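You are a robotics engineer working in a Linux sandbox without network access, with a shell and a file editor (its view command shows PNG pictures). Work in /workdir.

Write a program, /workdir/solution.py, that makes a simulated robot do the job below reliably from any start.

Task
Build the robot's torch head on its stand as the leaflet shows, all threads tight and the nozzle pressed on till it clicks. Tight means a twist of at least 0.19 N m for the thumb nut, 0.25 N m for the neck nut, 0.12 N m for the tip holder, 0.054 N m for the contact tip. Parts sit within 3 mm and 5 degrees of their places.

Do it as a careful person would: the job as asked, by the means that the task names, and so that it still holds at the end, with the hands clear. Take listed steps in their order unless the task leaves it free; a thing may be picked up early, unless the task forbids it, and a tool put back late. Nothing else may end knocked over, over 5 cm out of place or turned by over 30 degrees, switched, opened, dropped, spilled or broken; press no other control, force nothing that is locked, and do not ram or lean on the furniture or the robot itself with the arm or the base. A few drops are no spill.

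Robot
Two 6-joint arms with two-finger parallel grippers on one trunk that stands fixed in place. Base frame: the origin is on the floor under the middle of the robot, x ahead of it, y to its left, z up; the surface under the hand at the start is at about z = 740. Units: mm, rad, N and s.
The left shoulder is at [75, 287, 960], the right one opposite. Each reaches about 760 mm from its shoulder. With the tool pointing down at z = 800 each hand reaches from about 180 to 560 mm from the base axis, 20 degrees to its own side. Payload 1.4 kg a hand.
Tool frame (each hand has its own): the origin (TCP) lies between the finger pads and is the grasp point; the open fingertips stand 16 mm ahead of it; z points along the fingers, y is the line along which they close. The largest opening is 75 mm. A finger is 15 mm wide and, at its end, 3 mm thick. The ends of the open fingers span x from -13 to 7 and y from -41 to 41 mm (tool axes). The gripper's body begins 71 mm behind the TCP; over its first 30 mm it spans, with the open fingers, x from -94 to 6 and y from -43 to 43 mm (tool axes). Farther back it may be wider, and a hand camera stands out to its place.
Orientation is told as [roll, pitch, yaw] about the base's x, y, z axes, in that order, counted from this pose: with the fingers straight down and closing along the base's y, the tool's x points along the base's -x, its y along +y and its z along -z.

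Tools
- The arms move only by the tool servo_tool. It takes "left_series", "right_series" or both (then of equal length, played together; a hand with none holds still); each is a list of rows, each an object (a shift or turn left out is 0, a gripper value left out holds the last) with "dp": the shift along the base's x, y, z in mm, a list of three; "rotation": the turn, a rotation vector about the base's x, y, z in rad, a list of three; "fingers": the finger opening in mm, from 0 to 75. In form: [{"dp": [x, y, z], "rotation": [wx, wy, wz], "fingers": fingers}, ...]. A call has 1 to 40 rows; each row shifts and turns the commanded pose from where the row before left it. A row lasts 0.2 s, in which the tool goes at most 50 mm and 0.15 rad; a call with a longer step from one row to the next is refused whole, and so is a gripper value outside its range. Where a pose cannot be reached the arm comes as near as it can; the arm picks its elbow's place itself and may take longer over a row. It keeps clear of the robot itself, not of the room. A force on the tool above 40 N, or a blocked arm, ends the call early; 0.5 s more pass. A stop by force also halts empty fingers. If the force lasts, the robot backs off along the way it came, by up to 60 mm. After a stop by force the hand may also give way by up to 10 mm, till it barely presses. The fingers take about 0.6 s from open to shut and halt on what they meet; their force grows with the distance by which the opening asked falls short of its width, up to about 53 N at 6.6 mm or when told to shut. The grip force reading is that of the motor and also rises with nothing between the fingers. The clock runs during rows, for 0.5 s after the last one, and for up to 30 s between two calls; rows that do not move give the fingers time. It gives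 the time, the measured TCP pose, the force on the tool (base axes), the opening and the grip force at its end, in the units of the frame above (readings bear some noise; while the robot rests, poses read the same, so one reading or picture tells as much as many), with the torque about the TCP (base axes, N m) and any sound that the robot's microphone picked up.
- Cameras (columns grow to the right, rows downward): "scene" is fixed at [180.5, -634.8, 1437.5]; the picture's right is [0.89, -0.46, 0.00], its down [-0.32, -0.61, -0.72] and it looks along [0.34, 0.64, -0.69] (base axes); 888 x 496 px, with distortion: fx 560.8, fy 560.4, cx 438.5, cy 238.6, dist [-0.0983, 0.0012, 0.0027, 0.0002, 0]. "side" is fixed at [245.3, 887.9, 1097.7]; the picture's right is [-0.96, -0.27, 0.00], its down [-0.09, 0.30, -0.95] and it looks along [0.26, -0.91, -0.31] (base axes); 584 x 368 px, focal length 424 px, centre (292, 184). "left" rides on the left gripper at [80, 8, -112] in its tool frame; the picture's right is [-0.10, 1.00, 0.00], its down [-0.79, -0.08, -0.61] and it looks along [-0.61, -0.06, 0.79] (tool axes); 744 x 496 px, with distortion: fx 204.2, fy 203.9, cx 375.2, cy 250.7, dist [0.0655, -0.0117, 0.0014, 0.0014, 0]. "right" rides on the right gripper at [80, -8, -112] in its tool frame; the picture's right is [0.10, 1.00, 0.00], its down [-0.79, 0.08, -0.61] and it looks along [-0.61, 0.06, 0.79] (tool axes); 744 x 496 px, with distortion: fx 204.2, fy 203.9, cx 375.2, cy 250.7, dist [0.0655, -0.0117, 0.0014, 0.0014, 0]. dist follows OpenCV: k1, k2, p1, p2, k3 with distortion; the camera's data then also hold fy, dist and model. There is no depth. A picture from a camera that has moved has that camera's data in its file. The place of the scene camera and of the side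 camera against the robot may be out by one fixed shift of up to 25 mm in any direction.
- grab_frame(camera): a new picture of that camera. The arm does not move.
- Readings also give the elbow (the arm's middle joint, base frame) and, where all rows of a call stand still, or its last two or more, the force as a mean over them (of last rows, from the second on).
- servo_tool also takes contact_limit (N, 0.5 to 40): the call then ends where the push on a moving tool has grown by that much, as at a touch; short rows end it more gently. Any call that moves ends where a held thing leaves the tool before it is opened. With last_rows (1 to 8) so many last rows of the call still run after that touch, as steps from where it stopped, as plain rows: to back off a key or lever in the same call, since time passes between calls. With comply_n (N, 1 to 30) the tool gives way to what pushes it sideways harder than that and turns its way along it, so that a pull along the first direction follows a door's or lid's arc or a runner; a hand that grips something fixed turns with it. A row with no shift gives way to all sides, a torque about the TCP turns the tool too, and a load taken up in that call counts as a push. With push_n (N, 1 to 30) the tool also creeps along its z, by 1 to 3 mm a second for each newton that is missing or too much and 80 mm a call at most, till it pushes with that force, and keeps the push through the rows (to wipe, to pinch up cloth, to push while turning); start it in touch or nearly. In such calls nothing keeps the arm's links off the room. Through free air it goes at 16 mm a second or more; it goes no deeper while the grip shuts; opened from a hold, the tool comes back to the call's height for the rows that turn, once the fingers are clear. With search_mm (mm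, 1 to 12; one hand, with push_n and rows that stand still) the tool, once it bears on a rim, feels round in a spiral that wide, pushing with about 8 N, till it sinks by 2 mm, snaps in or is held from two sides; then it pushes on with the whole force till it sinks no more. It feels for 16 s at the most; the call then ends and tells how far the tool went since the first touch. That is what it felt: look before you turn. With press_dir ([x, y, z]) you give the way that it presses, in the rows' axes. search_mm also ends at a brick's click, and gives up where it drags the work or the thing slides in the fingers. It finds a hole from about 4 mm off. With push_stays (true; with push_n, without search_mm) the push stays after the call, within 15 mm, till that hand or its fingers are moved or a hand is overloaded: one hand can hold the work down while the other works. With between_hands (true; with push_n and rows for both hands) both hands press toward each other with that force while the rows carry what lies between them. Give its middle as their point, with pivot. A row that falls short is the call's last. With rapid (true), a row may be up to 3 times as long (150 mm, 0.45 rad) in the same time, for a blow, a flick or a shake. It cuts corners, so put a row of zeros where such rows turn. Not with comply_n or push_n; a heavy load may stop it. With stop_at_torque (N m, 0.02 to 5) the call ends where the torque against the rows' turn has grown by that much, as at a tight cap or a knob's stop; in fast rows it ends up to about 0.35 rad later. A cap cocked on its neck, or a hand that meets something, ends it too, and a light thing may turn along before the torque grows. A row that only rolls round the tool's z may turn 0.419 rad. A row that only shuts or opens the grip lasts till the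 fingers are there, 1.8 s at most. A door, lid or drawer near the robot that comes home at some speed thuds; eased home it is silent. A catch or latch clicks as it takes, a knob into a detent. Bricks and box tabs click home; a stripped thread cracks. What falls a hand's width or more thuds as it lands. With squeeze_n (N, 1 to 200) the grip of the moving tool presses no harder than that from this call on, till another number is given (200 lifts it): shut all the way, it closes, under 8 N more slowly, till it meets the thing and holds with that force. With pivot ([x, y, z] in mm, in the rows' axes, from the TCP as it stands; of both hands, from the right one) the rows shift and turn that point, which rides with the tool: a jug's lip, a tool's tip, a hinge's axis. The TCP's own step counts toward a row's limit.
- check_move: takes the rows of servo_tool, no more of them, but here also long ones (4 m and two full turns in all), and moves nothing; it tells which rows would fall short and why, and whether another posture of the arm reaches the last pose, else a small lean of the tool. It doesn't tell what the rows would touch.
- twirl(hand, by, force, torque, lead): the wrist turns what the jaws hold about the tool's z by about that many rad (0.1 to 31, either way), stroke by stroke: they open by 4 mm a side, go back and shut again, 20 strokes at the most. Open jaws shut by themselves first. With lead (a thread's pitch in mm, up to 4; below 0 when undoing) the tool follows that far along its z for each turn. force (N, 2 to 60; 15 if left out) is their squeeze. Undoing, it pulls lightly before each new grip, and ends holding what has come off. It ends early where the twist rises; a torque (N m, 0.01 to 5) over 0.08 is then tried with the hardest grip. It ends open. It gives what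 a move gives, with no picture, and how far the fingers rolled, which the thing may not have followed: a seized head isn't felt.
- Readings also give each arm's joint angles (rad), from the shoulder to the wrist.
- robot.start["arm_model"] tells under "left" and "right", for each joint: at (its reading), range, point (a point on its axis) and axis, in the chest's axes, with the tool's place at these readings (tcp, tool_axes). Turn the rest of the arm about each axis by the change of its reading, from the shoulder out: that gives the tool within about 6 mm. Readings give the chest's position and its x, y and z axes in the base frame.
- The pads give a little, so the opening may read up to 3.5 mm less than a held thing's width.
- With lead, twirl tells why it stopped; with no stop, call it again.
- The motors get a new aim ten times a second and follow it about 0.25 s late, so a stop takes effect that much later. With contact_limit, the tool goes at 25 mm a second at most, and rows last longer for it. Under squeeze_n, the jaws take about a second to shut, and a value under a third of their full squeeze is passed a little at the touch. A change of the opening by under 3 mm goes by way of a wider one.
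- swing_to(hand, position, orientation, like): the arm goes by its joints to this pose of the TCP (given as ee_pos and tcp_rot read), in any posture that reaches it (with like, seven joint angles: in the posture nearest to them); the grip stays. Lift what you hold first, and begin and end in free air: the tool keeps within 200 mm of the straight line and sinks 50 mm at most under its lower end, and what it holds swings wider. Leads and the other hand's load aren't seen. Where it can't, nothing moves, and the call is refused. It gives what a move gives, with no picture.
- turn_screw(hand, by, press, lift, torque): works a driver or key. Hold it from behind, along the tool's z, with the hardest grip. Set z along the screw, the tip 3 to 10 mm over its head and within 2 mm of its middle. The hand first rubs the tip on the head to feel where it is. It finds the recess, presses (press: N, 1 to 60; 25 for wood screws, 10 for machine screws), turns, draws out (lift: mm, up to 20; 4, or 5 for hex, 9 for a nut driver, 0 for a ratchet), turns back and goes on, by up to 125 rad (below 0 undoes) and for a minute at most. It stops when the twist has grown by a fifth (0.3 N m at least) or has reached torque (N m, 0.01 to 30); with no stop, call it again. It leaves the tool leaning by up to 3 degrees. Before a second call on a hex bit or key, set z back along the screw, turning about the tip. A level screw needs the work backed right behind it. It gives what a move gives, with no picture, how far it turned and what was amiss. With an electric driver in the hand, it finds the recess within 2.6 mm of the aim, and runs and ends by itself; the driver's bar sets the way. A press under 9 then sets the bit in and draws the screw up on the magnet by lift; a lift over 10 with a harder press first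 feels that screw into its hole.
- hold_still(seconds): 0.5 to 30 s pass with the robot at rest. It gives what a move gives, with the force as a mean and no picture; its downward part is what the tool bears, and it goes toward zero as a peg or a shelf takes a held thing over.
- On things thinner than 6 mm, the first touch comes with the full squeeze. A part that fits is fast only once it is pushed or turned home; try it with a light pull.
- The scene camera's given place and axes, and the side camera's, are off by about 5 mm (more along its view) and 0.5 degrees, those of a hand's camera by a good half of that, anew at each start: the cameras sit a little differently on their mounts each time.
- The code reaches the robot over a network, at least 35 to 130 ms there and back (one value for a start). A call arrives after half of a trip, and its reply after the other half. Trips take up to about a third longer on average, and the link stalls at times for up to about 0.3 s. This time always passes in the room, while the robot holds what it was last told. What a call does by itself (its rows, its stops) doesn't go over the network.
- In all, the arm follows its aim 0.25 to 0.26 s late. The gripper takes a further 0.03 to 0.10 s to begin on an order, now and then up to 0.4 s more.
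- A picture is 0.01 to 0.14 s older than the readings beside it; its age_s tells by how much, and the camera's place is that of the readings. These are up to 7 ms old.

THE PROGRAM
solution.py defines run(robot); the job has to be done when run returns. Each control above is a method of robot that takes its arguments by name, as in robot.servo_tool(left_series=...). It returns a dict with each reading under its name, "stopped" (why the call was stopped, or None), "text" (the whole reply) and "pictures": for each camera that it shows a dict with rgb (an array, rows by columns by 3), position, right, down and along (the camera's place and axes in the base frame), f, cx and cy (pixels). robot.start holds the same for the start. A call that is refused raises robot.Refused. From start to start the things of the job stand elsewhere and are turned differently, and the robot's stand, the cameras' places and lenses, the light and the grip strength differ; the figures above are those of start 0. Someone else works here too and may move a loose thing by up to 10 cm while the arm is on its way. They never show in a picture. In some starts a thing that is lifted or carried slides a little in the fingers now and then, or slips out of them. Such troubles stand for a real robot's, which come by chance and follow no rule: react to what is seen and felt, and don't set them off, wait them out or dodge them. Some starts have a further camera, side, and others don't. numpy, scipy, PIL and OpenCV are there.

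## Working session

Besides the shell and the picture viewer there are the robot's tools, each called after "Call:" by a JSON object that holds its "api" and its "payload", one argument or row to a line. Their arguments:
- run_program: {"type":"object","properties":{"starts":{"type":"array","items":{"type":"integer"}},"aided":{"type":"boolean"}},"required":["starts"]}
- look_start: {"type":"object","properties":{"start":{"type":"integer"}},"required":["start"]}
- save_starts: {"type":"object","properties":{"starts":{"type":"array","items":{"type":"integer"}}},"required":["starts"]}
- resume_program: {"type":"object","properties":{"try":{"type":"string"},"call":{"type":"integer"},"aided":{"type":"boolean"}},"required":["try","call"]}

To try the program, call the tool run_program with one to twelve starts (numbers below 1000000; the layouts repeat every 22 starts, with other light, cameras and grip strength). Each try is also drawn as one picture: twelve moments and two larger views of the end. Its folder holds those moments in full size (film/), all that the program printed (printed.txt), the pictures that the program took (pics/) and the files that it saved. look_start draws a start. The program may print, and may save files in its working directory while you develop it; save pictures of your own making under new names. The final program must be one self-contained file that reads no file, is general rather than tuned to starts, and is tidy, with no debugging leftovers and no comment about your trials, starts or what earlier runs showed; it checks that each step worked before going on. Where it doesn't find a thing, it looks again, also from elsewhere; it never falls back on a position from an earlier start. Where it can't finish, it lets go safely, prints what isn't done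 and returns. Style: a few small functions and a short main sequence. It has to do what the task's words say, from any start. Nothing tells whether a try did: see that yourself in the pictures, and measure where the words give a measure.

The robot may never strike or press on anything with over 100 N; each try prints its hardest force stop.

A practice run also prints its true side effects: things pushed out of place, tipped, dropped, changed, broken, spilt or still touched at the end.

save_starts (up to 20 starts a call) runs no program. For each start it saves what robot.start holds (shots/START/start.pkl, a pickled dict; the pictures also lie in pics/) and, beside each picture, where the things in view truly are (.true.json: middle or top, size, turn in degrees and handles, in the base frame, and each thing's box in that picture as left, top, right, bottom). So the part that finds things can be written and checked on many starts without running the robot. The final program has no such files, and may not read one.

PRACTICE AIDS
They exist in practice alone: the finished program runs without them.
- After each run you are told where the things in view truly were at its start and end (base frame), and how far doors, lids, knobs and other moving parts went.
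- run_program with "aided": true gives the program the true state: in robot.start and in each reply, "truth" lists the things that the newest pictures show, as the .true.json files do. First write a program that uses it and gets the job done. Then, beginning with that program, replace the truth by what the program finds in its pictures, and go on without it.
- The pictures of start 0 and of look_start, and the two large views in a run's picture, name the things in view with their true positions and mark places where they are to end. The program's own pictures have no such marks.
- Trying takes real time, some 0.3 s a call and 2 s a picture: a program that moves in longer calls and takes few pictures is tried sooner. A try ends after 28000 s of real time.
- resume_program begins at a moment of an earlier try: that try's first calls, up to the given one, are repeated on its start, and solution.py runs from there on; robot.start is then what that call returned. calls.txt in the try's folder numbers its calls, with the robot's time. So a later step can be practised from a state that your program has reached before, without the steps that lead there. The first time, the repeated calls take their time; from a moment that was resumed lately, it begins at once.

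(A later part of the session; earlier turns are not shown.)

View /workdir/v/a.png

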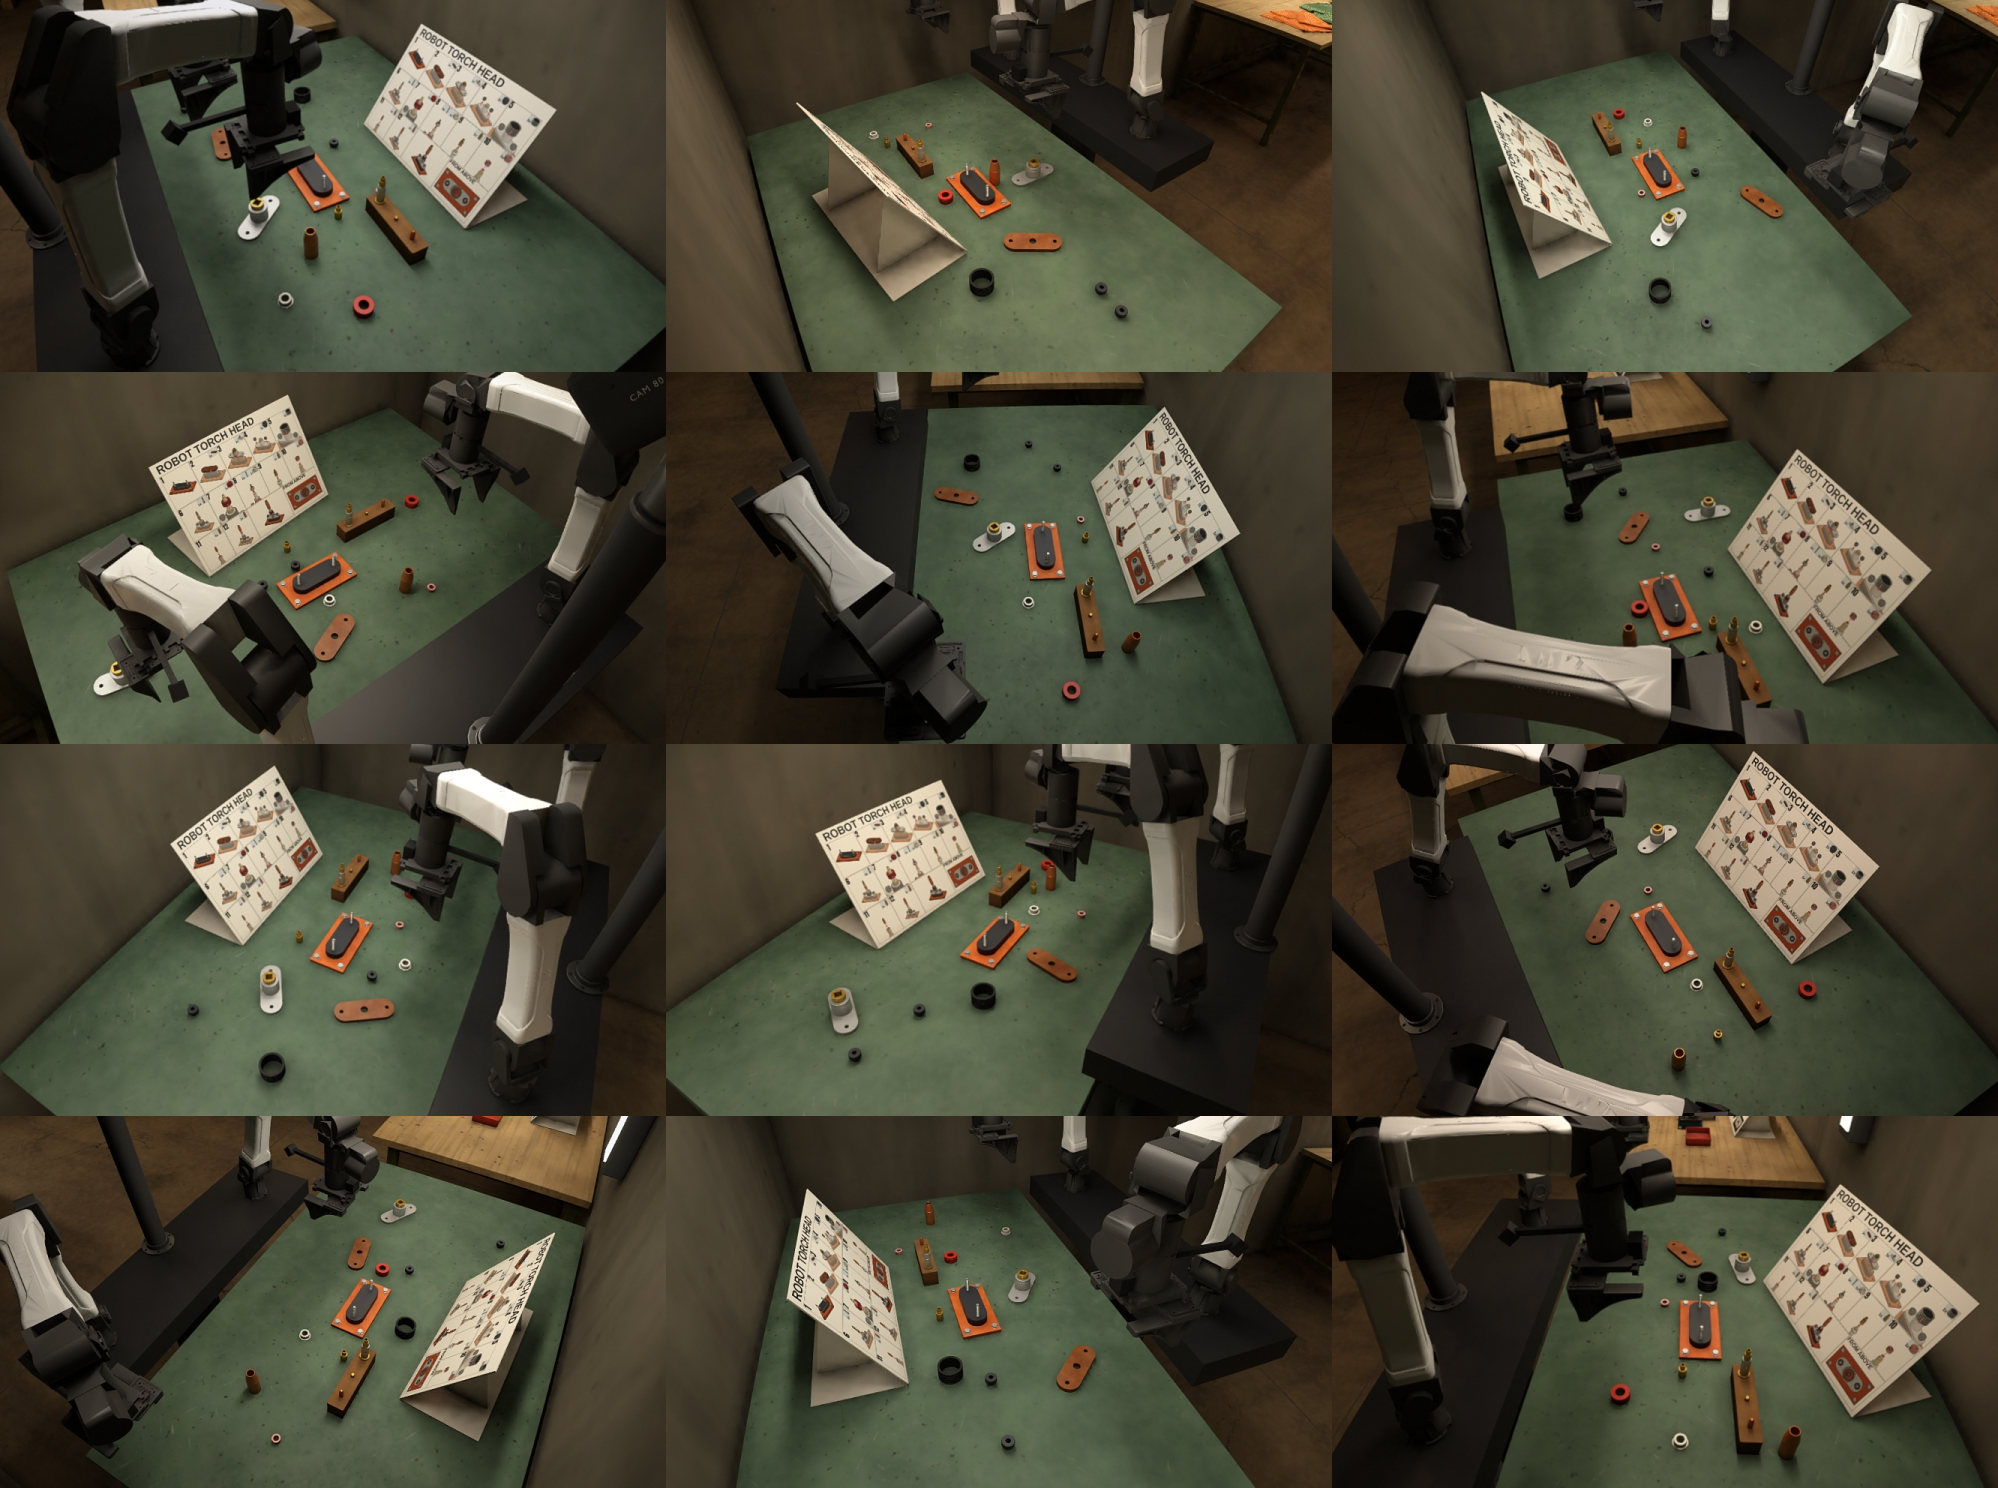

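View /workdir/v/b.png

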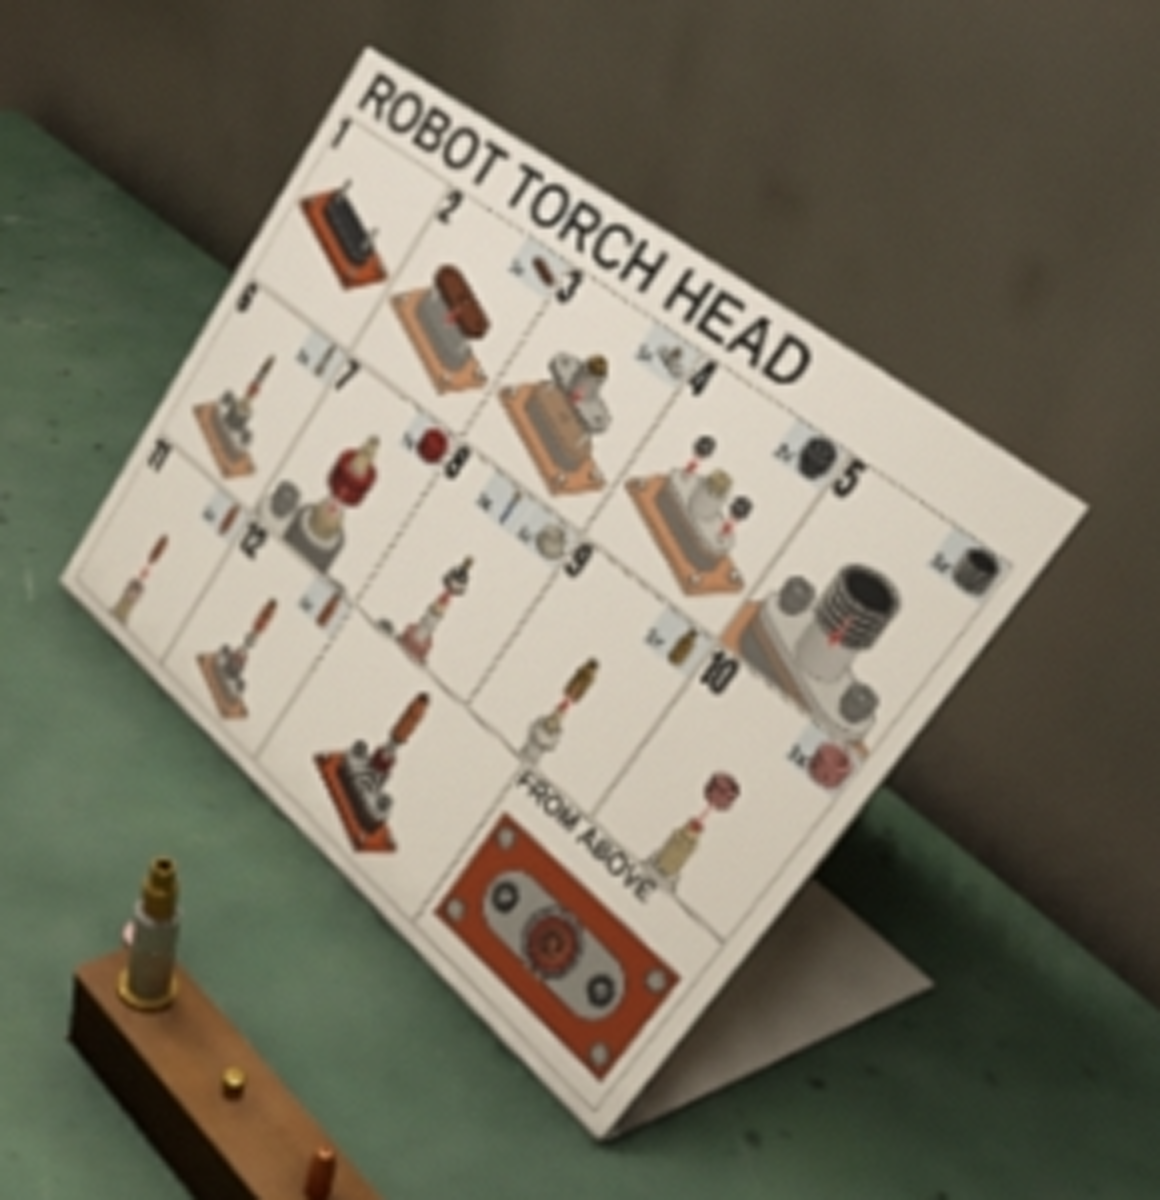

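```bash
cd /workdir; cat > lib0.py <<'E'
import numpy as np, cv2, pickle, time
from scipy.spatial.transform import Rotation as Rot
DOWN=np.diag([-1.,1.,-1.])
def rpy(r): return Rot.from_euler('xyz',r).as_matrix()@DOWN
class H:
    def __init__(s,robot,side):
        s.robot=robot; s.side=side; s.r=robot.start
        s.cp,s.cR=s.pose()
    def pose(s):
        return np.array(s.r[s.side+'_ee_pos']),rpy(s.r[s.side+'_tcp_rot'])
    def call(s,rows,**k):
        s.r=s.robot.servo_tool(**{s.side+'_series':rows},**k); return s.r
    def go(s,p,R,fingers=None,step=35,**k):
        p0,R0=s.pose()
        d=np.array(p)-p0; w=Rot.from_matrix(R@R0.T).as_rotvec()
        n=int(max(1,np.ceil(np.linalg.norm(d)/step),np.ceil(np.linalg.norm(w)/0.12)))
        rows=[{'dp':(d/n).tolist(),'rotation':(w/n).tolist()} for i in range(n)]
        if fingers is not None: rows[0]['fingers']=fingers
        r=s.call(rows,**k)
        p1,R1=s.pose()
        print(s.side,'go',np.round(p,1),'err',np.round(p1-p,1),np.round(np.degrees(Rot.from_matrix(R1@R.T).as_rotvec()),2),r['stopped'],r[s.side+'_wrist_force'],list(r.get('pictures',{})),r['clock'])
        return r
E
cat lib0.py > solution.py; cat >> solution.py <<'E'
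def run(robot):
    print([a for a in dir(robot) if not a.startswith('_')])
    print(robot.start.keys())
    print(robot.start.get('truth'))
    R=H(robot,'right'); L=H(robot,'left')
    t=time.time()
    r=R.call([{'dp':[0,0,0]}]); print(r['text'],time.time()-t); print(r.keys())
    for i in range(3):
        r=R.call([{'dp':[10,0,0]}]); print(R.pose()[0])
    for i in range(5):
        r=R.call([{'dp':[1,0,0]}]); print(R.pose()[0])
    for i in range(5):
        r=R.call([{'dp':[-1,0,0]}]); print(R.pose()[0])
    for i in range(3):
        r=R.call([{'dp':[0,0,0]}]); print(R.pose()[0])
    L.go([260,400,980],rpy([0,0,0]))
    for y,z,x in [(-120,960,680),(-30,960,680),(60,960,680),(60,900,650),(-30,900,650),(-120,900,650)]:
        R.go([x,y,z],rpy([0,-0.9,0]))
        t=time.time()
        r=robot.grab_frame(camera='right'); print(time.time()-t)
    print(r['text']); print(r.keys())
    robot.grab_frame(camera='scene')
E
```

```text
(no output)
```

```bash
cd /workdir; python3 - <<'E'
import json,glob
names={}
for f in glob.glob('shots/*/pics/*.true.json'):
    for t in json.load(open(f))['things']:
        names.setdefault(t['name'],set()).add((tuple(t['size']),tuple(t['foot_top_z']),t['tilt']))
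        if t['name']=='leaflet': names.setdefault('lf',set()).add((f.split('/')[1],tuple(t['centre']),t['yaw']))
for k,v in names.items(): print(k,v)
E
```

```text
insulating plate {((131.0, 47.0, 10.0), (740.0, 750.0), 0)}
torch body {((131.0, 47.0, 52.0), (740.0, 792.0), 0)}
rubber boot {((51.0, 51.0, 30.0), (740.0, 770.0), 0)}
torch neck {((24.0, 24.0, 88.0), (764.0, 852.0), 0)}
wire liner {((9.0, 9.0, 48.0), (744.0, 792.0), 0)}
insulator sleeve {((29.0, 29.0, 14.0), (740.0, 754.0), 0)}
gas diffuser {((20.0, 20.0, 12.0), (740.0, 751.0), 0)}
thumb nut {((24.0, 24.0, 18.0), (740.0, 758.0), 0)}
neck nut {((38.0, 38.0, 19.0), (740.0, 759.0), 0)}
tip holder {((17.0, 17.0, 36.0), (740.0, 776.0), 0)}
contact tip {((10.0, 10.0, 31.0), (775.0, 806.0), 0)}
gas nozzle {((29.0, 29.0, 74.0), (740.0, 814.0), 0)}
leaflet {((420.0, 193.0, 265.0), (740.0, 1005.0), 0)}
lf {('1', (738.0, 117.0, 873.0), -81.0), ('23', (738.0, 117.0, 873.0), -81.0)}
```

Call:
{"api": "run_program", "payload": {
  "starts": [0],
  "aided": true
}}

```text
start 0: the program ran to its end; ended at 23 s after 31 calls; force stops 0; side effects: none; picture: runs/003_start0/film.png
truly, at the start (base frame, mm): insulating plate middle [340.0, 234.0, 745.0], turned 81.0 degrees; torch body middle [334.0, -47.0, 766.0], turned -141.0 degrees; rubber boot middle [616.0, 336.0, 755.0], turned 130.0 degrees; torch neck middle [570.0, -155.0, 808.0], turned -90.0 degrees; wire liner middle [570.0, -215.0, 768.0], turned -90.0 degrees; insulator sleeve middle [303.0, -259.0, 747.0], turned -19.0 degrees; gas diffuser middle [607.0, -104.0, 746.0], turned -173.0 degrees; thumb nut middle [594.0, 96.0, 749.0], turned 169.0 degrees; thumb nut middle [287.0, 435.0, 749.0], turned -5.0 degrees; neck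 nut middle [420.0, -338.0, 749.0], turned -171.0 degrees; tip holder middle [486.0, -124.0, 758.0], turned 170.0 degrees; contact tip middle [570.0, -270.0, 791.0], turned -90.0 degrees; gas nozzle middle [392.0, -184.0, 777.0], turned -43.0 degrees
truly, at the end (base frame, mm): insulating plate middle [340.0, 234.0, 745.0], turned 81.0 degrees; torch body middle [334.0, -47.0, 766.0], turned -141.0 degrees; rubber boot middle [616.0, 336.0, 755.0], turned 130.0 degrees; torch neck middle [570.0, -155.0, 808.0], turned -90.0 degrees; wire liner middle [570.0, -215.0, 768.0], turned -90.0 degrees; insulator sleeve middle [303.0, -259.0, 747.0], turned -19.0 degrees; gas diffuser middle [607.0, -104.0, 746.0], turned -173.0 degrees; thumb nut middle [594.0, 96.0, 749.0], turned 169.0 degrees; thumb nut middle [287.0, 435.0, 749.0], turned -5.0 degrees; neck nut middle [420.0, -338.0, 749.0], turned -171.0 degrees; tip holder middle [486.0, -124.0, 758.0], turned 170.0 degrees; contact tip middle [570.0, -270.0, 791.0], turned -90.0 degrees; gas nozzle middle [392.0, -184.0, 777.0], turned -43.0 degrees; leaflet middle [806.0, -71.0, 873.0], turned -90.0 degrees
eft_tcp_rot: [-0.011, 0.002, -0.012]
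left_wrist_force: [-0.1, 0.7, 0.7]
left_mean force: [-0.06, 0.44, 0.32]
left_ft_torque: [0.01, -0.02, 0.02]
left_opening: 75.1
left_grasp_force: 0.1
left_joint angles: [0.735, 0.223, 0.0, 1.571, 1.34, 1.562, 0.723]
left_elbow: [120.0, 245.9, 1219.1]
right_ee_pos: [292.7, -161.0, 981.3]
right_tcp_rot: [0.009, -0.003, 0.01]
right_wrist_force: [-0.1, 0.2, -0.9]
right_mean force: [-0.13, 0.11, -0.18]
right_ft_torque: [-0.01, 0.04, -0.02]
right_opening: 74.9
right_grasp_force: 0.0
right_joint angles: [0.464, 0.138, 0.0, 1.672, 1.325, 1.564, 0.454]
right_elbow: [112.9, -277.1, 1221.0]
right joints allow a turn about the tool's z of: [1.571, -2.618]
chest position: [-0.1, -0.0, 959.7]
chest axes: [[1.0, 0.0, 0.0], [0.0, 1.0, 0.0], [0.0, 0.0, 1.0]] 0.6360197067260742
dict_keys(['stopped', 'text', 'clock', 'left_ee_pos', 'left_tcp_rot', 'left_wrist_force', 'left_mean force', 'left_ft_torque', 'left_opening', 'left_grasp_force', 'left_joint angles', 'left_elbow', 'right_ee_pos', 'right_tcp_rot', 'right_wrist_force', 'right_mean force', 'right_ft_torque', 'right_opening', 'right_grasp_force', 'right_joint angles', 'right_elbow', "right joints allow a turn about the tool's z of", 'chest position', 'chest axes', 'truth', 'pictures'])
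[ 302.7 -160.4  981.7]
[ 313.4 -159.8  981.5]
[ 324.2 -159.5  981.7]
[ 324.6 -159.1  981.7]
[ 325.5 -159.4  981.7]
[ 326.4 -159.9  981.6]
[ 327.5 -159.3  981.6]
[ 328.5 -159.7  982. ]
[ 328.2 -159.4  981.9]
[ 326.9 -160.1  980.9]
[ 326.6 -160.   980.5]
[ 325.  -160.8  980.7]
[ 323.6 -160.3  980.7]
[ 323.6 -160.3  980.7]
[ 323.6 -160.3  980.7]
[ 323.5 -160.3  980.7]
left go [260 400 980] err [-0.1  0.1  1.1] [0.4  0.18 1.43] None [-2.1, -0.5, -2.2] [] 15.4
right go [ 680 -120  960] err [-7.1  1.5 -0.3] [0.51 0.91 0.22] None [-7.4, -2.4, -1.7] [] 18.1
1.2882416248321533
right go [680 -30 960] err [  2.  -52.    2.9] [ 0.01 -1.32  1.15] None [-0.5, -0.3, 0.2] [] 19.2
0.7584409713745117
right go [680  60 960] err [  -1.6 -141.1   -4.8] [-0.64 -0.12  0.91] None [1.3, -0.4, -2.3] [] 20.0
0.8150882720947266
right go [650  60 900] err [  24.3 -132.4   51.6] [-0.68  0.28  1.04] None [0.8, 0.0, -0.7] [] 20.8
0.8324170112609863
right go [650 -30 900] err [-4.8 -3.2 -3.9] [-0.84  1.25  0.07] None [8.1, 5.5, -1.1] [] 22.0
1.012101411819458
right go [ 650 -120  900] err [1.9 2.5 1.5] [ 0.48 -0.76 -2.18] None [6.3, 2.4, -0.1] [] 23.2
1.305882453918457
taken
dict_keys(['stopped', 'text', 'taken', 'truth', 'pictures'])
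```

```bash
cd /workdir; ls -R runs/003_start0 | head -60; cat runs/003_start0/calls.txt | cut -c1-200; head -c 3500 runs/003_start0/printed.txt | cut -c1-700
```

```text
runs/003_start0:
calls.txt
film
film.png
pics
printed.txt
solution.py

runs/003_start0/film:
00_0s.png
01_5s.png
02_5s.png
03_11s.png
04_11s.png
05_18s.png
06_18s.png
07_23s.png
08_23s.png
09_23s.png
10_23s.png
11_23s.png

runs/003_start0/pics:
000_left.json
000_left.png
000_right.json
000_right.png
000_scene.json
000_scene.png
000_side.json
000_side.png
023_right.json
023_right.png
025_right.json
025_right.png
027_right.json
027_right.png
029_right.json
029_right.png
031_right.json
031_right.png
034_right.json
034_right.png
035_scene.json
035_scene.png
1 0.8 s servo_tool
2 1.6 s servo_tool
3 2.3 s servo_tool
4 3.1 s servo_tool
5 3.8 s servo_tool
6 4.6 s servo_tool
7 5.3 s servo_tool
8 6.1 s servo_tool
9 6.8 s servo_tool
10 7.6 s servo_tool
11 8.3 s servo_tool
12 9.1 s servo_tool
13 9.8 s servo_tool
14 10.6 s servo_tool
15 11.3 s servo_tool
16 12.1 s servo_tool
17 12.8 s servo_tool
18 15.4 s servo_tool
19 18.1 s servo_tool
20 18.2 s grab_frame
21 19.2 s servo_tool
22 19.2 s grab_frame
23 20.0 s servo_tool
24 20.0 s grab_frame
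25 20.8 s servo_tool
26 20.8 s grab_frame
27 22.0 s servo_tool
28 22.0 s grab_frame
29 23.2 s servo_tool
30 23.2 s grab_frame
31 23.3 s grab_frame
['Refused', 'start']
dict_keys(['stopped', 'text', 'clock', 'left_ee_pos', 'left_tcp_rot', 'left_wrist_force', 'left_ft_torque', 'left_opening', 'left_grasp_force', 'left_joint angles', 'left_elbow', 'right_ee_pos', 'right_tcp_rot', 'right_wrist_force', 'right_ft_torque', 'right_opening', 'right_grasp_force', 'right_joint angles', 'right_elbow', 'chest position', 'chest axes', 'truth', 'pictures', 'arm_model'])
[{'name': 'insulating plate', 'centre': [340.0, 234.0, 745.0], 'size': [131.0, 47.0, 10.0], 'yaw': 81.0, 'tilt': 0, 'foot_top_z': [740.0, 750.0]}, {'name': 'torch body', 'centre': [334.0, -47.0, 766.0], 'size': [131.0, 47.0, 52.0], 'yaw': -141.0, 'tilt': 0, 'foot_top_z': [740.0, 792.0]}, {'name': 'rubber boot', 'centre': [616.0, 336.0, 755.0], 'size': [51.0, 51.0, 30.0], 'yaw': 130.0, 'tilt': 0, 'foot_top_z': [740.0, 770.0]}, {'name': 'torch neck', 'centre': [570.0, -155.0, 808.0], 'size': [24.0, 24.0, 88.0], 'yaw': -90.0, 'tilt': 0, 'foot_top_z': [764.0, 852.0]}, {'name': 'wire liner', 'centre': [570.0, -215.0, 768.0], 'size': [9.0, 9.0, 48.0], 'yaw': -90.0, 'tilt': 0, 'foot_top_z': [744.0,
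clock: 0.8
left_ee_pos: [261.5, 76.9, 981.5]
left_tcp_rot: [-0.011, 0.002, -0.012]
left_wrist_force: [-0.1, 0.7, 0.7]
left_mean force: [-0.06, 0.44, 0.32]
left_ft_torque: [0.01, -0.02, 0.02]
left_opening: 75.1
left_grasp_force: 0.1
left_joint angles: [0.735, 0.223, 0.0, 1.571, 1.34, 1.562, 0.723]
left_elbow: [120.0, 245.9, 1219.1]
right_ee_pos: [292.7, -161.0, 981.3]
right_tcp_rot: [0.009, -0.003, 0.01]
right_wrist_force: [-0.1, 0.2, -0.9]
right_mean force: [-0.13, 0.11, -0.18]
right_ft_torque: [-0.01, 0.04, -0.02]
right_opening: 74.9
right_grasp_force: 0.0
right_joint angles: [0.464, 0.138, 0.0, 1.672, 1.325, 1.564, 0.454]
right_elbow: [112.9, -277.1, 1221.0]
right joints allow a turn about the tool's z of: [1.571, -2.618]
chest position: [-0.1, -0.0, 959.7]
chest axes: [[1.0, 0.0, 0.0], [0.0, 1.0, 0.0], [0.0, 0.0, 1.0]] 0.6360197067260742
dict_keys(['stopped', 'text', 'clock', 'left_ee_pos', 'left_tcp_rot', 'left_wrist_force', 'left_mean force', 'left_ft_torque', 'left_opening', 'left_grasp_force', 'left_joint angles', 'left_elbow', 'right_ee_pos', 'right_tcp_rot', 'right_wrist_force', 'right_mean force', 'right_ft_torque', 'right_opening', 'right_grasp_force', 'right_joint angles', 'right_elbow', "right joints allow a tur
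```

View /workdir/runs/003_start0/film.png

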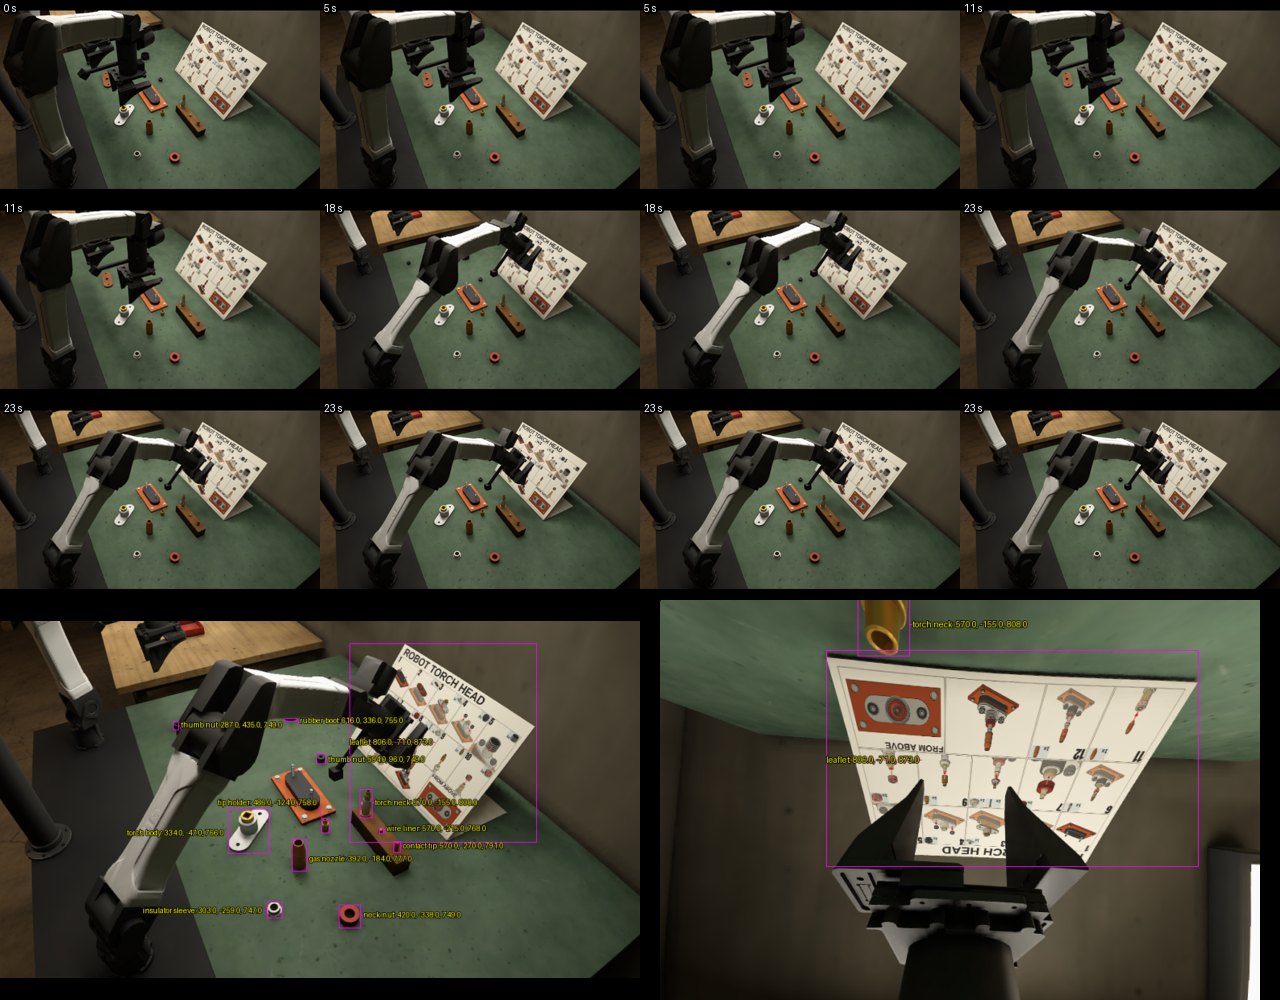

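```bash
cd /workdir; cat > rect.py <<'E'
import cv2,json,numpy as np,sys
def cam(f):
    c=json.load(open(f[:-4]+'.json')); return c
def proj(c,P):
    R=np.array([c['right'],c['down'],c['along']]); q=(P-np.array(c['position']))@R.T
    K=np.array([[c['f'],0,c['cx']],[0,c.get('fy',c['f']),c['cy']],[0,0,1]])
    return cv2.projectPoints(q.reshape(-1,3),np.zeros(3),np.zeros(3),K,np.array(c.get('dist',[0]*5),float))[0].reshape(P.shape[:-1]+(2,))
if __name__=='__main__':
    out=[]
    for f in sys.argv[1:]:
        c=cam(f); im=cv2.imread(f)
        u,v=np.meshgrid(np.arange(160,-300,-0.35),np.arange(320,-10,-0.35))
        a=np.radians(60)
        P=np.stack([710+v*np.cos(a),u,740+v*np.sin(a)],-1)
        m=proj(c,P).astype(np.float32)
        out.append(cv2.remap(im,m[...,0],m[...,1],cv2.INTER_CUBIC))
    cv2.imwrite('v/a.png',np.vstack(out))
E
python3 rect.py runs/003_start0/pics/025_right.png runs/003_start0/pics/031_right.png
```

```text
(no output)
```

View /workdir/v/a.png

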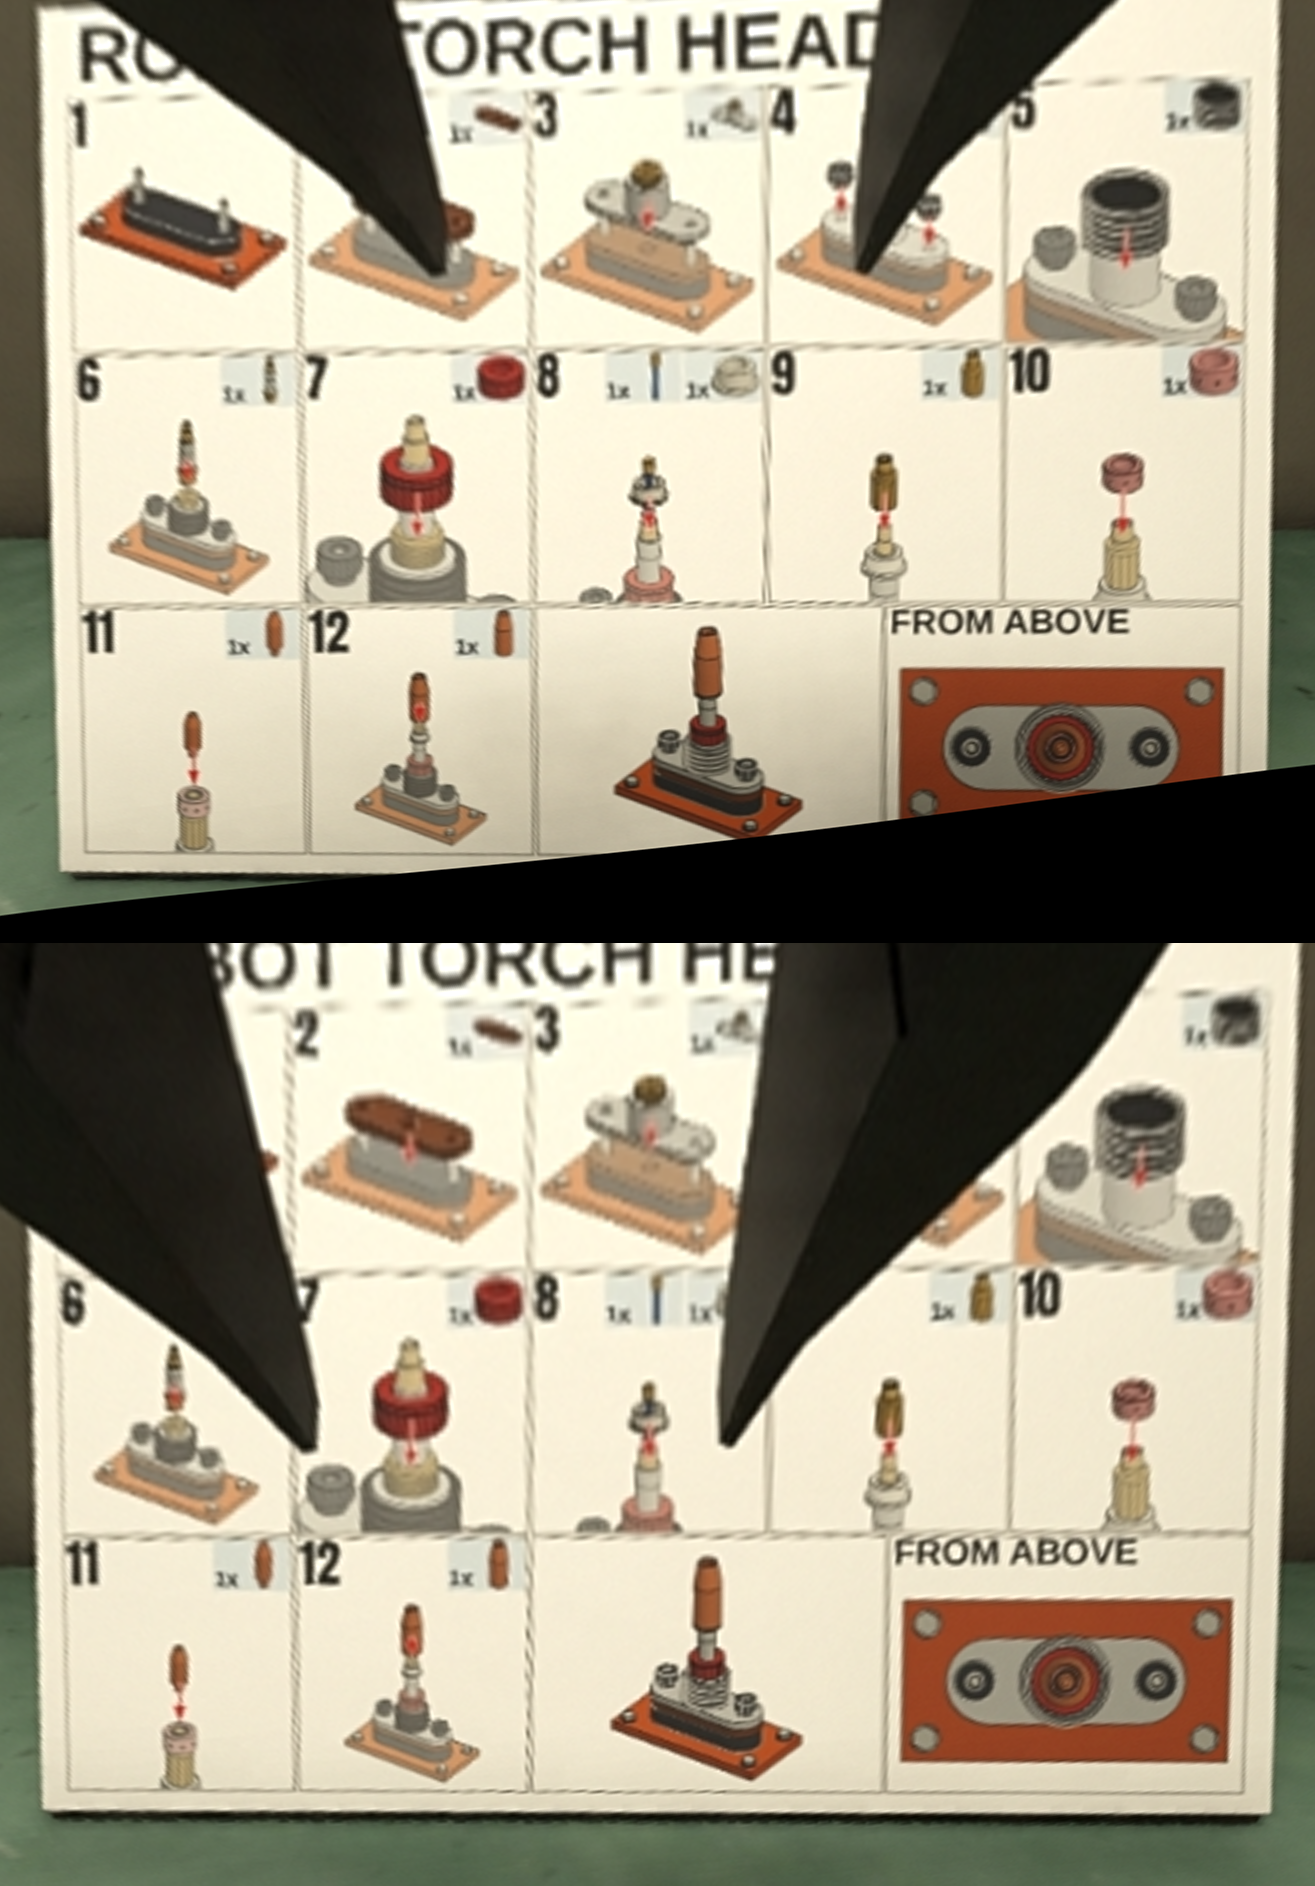

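```bash
cd /workdir; cat > t2.py <<'E'
import pickle,json,glob,cv2,numpy as np
from rect import *
def ray(c,uv):
    K=np.array([[c['f'],0,c['cx']],[0,c.get('fy',c['f']),c['cy']],[0,0,1]])
    n=cv2.undistortPoints(np.array(uv,float).reshape(-1,1,2),K,np.array(c.get('dist',[0]*5),float)).reshape(-1,2)
    return np.c_[n,np.ones(len(n))]@np.array([c['right'],c['down'],c['along']])
for s in range(22):
    th={}
    for ss in (s,s+22):
      for f in glob.glob(f'shots/{ss}/pics/*.true.json'):
        for t in json.load(open(f))['things']:
            th[(t['name'],tuple(t['centre']))]=t
    o=[]
    for (n,c),t in sorted(th.items()):
        if n=='leaflet': continue
        dl=np.hypot(c[0]-60,c[1]-300); dr=np.hypot(c[0]-60,c[1]+300)
        o.append((min(dl,dr),f"{n.split()[-1][:5]}:{'L' if dl<dr else 'R'}{min(dl,dr):.0f}"))
    print(s,[c[1] for (n,c) in th if n=='torch neck'],' '.join(x[1] for x in sorted(o)[::-1]))
# top view of start 2
out=[]
for s in (2,4,9,19):
    f=f'shots/{s}/pics/000_scene.png'; c=cam(f); im=cv2.imread(f)
    y,x=np.meshgrid(np.arange(700,-600,-1.5),np.arange(1000,100,-1.5))
    m=proj(c,np.stack([x,y,0*x+745],-1)).astype(np.float32)
    t=cv2.remap(im,m[...,0],m[...,1],cv2.INTER_CUBIC)
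    for X in range(200,1000,100):
        for Y in range(-500,700,100): cv2.drawMarker(t,(int((700-Y)/1.5),int((1000-X)/1.5)),(255,255,0) if Y else (0,255,255),cv2.MARKER_CROSS,6)
    out.append(t)
cv2.imwrite('v/a.png',np.vstack([np.hstack(out[:2]),np.hstack(out[2:])]))
E
python3 t2.py
```

```text
0 [-155.0] diffu:R581 nut:L572 boot:L557 neck:R530 liner:R517 tip:R511 holde:R461 body:R373 nut:R362 nozzl:R352 plate:L288 nut:L264 sleev:R246
1 [-5.0] neck:R589 boot:L581 sleev:R569 holde:R565 tip:R541 nut:L539 nut:L491 nut:L451 plate:L421 diffu:R409 nozzl:L402 body:L295
2 [-105.0] boot:L587 nut:L557 neck:R546 diffu:L541 liner:R528 tip:R516 body:L486 holde:R485 nut:R436 nozzl:R412 nut:L387 sleev:R383 plate:L218
3 [-155.0] holde:L626 nut:L566 neck:R530 nut:L519 liner:R517 tip:R511 nut:R507 body:L486 sleev:L463 plate:L365 nozzl:R319 boot:L266 diffu:R265
4 [-205.0] holde:R613 diffu:L600 nozzl:R595 neck:R519 liner:R511 tip:R510 nut:L509 nut:R465 nut:L434 body:R424 sleev:R387 plate:L244 boot:L243
5 [-55.0] sleev:R656 body:L643 holde:L577 nut:L568 neck:R566 liner:R543 tip:R526 nut:L504 diffu:L459 plate:L438 nozzl:L428 nut:L413 boot:L341
6 [-105.0] nut:L636 holde:L566 neck:R546 liner:R528 tip:R516 body:L514 boot:L421 nozzl:R413 diffu:R399 nut:L368 sleev:L364 nut:R352 plate:L313
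7 [-5.0] body:L622 neck:R589 liner:R562 nut:L556 tip:R541 sleev:R501 holde:R496 nut:R479 nut:L465 nozzl:R450 diffu:R382 boot:L357 plate:L310
8 [-155.0] nut:R645 body:L565 nut:L545 neck:R530 liner:R517 tip:R511 diffu:L488 sleev:R460 boot:L436 holde:R413 plate:L375 nozzl:R312 nut:L233
9 [-5.0] nut:L741 neck:R589 boot:L582 liner:R562 holde:R544 tip:R541 nut:L491 sleev:L456 body:L442 diffu:R430 nut:L423 nozzl:R339 plate:L337
10 [-105.0] diffu:R578 holde:L567 neck:R546 liner:R528 boot:L527 tip:R516 nut:L474 nozzl:R472 nut:R453 nut:L450 body:L413 plate:L268 sleev:R238
11 [-105.0] nozzl:R580 body:L548 neck:R546 nut:L529 liner:R528 tip:R516 boot:L463 holde:R449 sleev:R397 plate:L395 nut:L393 diffu:L387 nut:R317
12 [-105.0] neck:R546 liner:R528 tip:R516 holde:R507 nut:L477 nut:R443 plate:L417 nozzl:R357 diffu:L352 boot:L321 nut:L302 sleev:R289 body:L214
13 [-105.0] nut:L571 diffu:R550 neck:R546 liner:R528 tip:R516 nozzl:R475 plate:L467 nut:R418 holde:L384 nut:L373 boot:L351 body:L285 sleev:R269
14 [-105.0] sleev:L616 plate:L599 nut:L566 neck:R546 liner:R528 tip:R516 nut:L478 boot:L471 diffu:R430 nozzl:R428 body:L425 nut:L368 holde:R334
15 [-205.0] nut:L609 nozzl:R592 sleev:R564 nut:L550 neck:R519 liner:R511 tip:R510 plate:L464 boot:L433 diffu:R427 holde:R407 nut:L348 body:L318
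16 [-205.0] nut:L698 body:L605 nut:L566 diffu:R563 neck:R519 liner:R511 tip:R510 boot:L469 nut:L421 plate:L376 sleev:R365 holde:R354 nozzl:R340
17 [-5.0] boot:L654 holde:L601 neck:R589 plate:L570 liner:R562 tip:R541 body:L479 sleev:R426 nut:L384 diffu:L378 nozzl:R373 nut:L310 nut:L281
18 [-55.0] neck:R566 nut:R562 liner:R543 boot:L530 tip:R526 nut:L462 body:L453 sleev:R435 holde:R424 nozzl:L420 nut:L343 diffu:R340 plate:L335
19 [-105.0] plate:L634 nut:L570 neck:R546 liner:R528 sleev:R517 tip:R516 boot:L475 holde:L470 diffu:L446 nozzl:R421 nut:L344 body:L219 nut:L191
20 [-5.0] nut:L654 neck:R589 plate:L566 liner:R562 tip:R541 sleev:L540 boot:L518 nut:L501 diffu:R458 nut:R422 nozzl:R394 body:L386 holde:L370
21 [-105.0] nut:L627 diffu:L616 neck:R546 body:L546 liner:R528 tip:R516 holde:R467 nut:L427 nozzl:R421 sleev:R416 boot:L395 plate:L310 nut:R288
```

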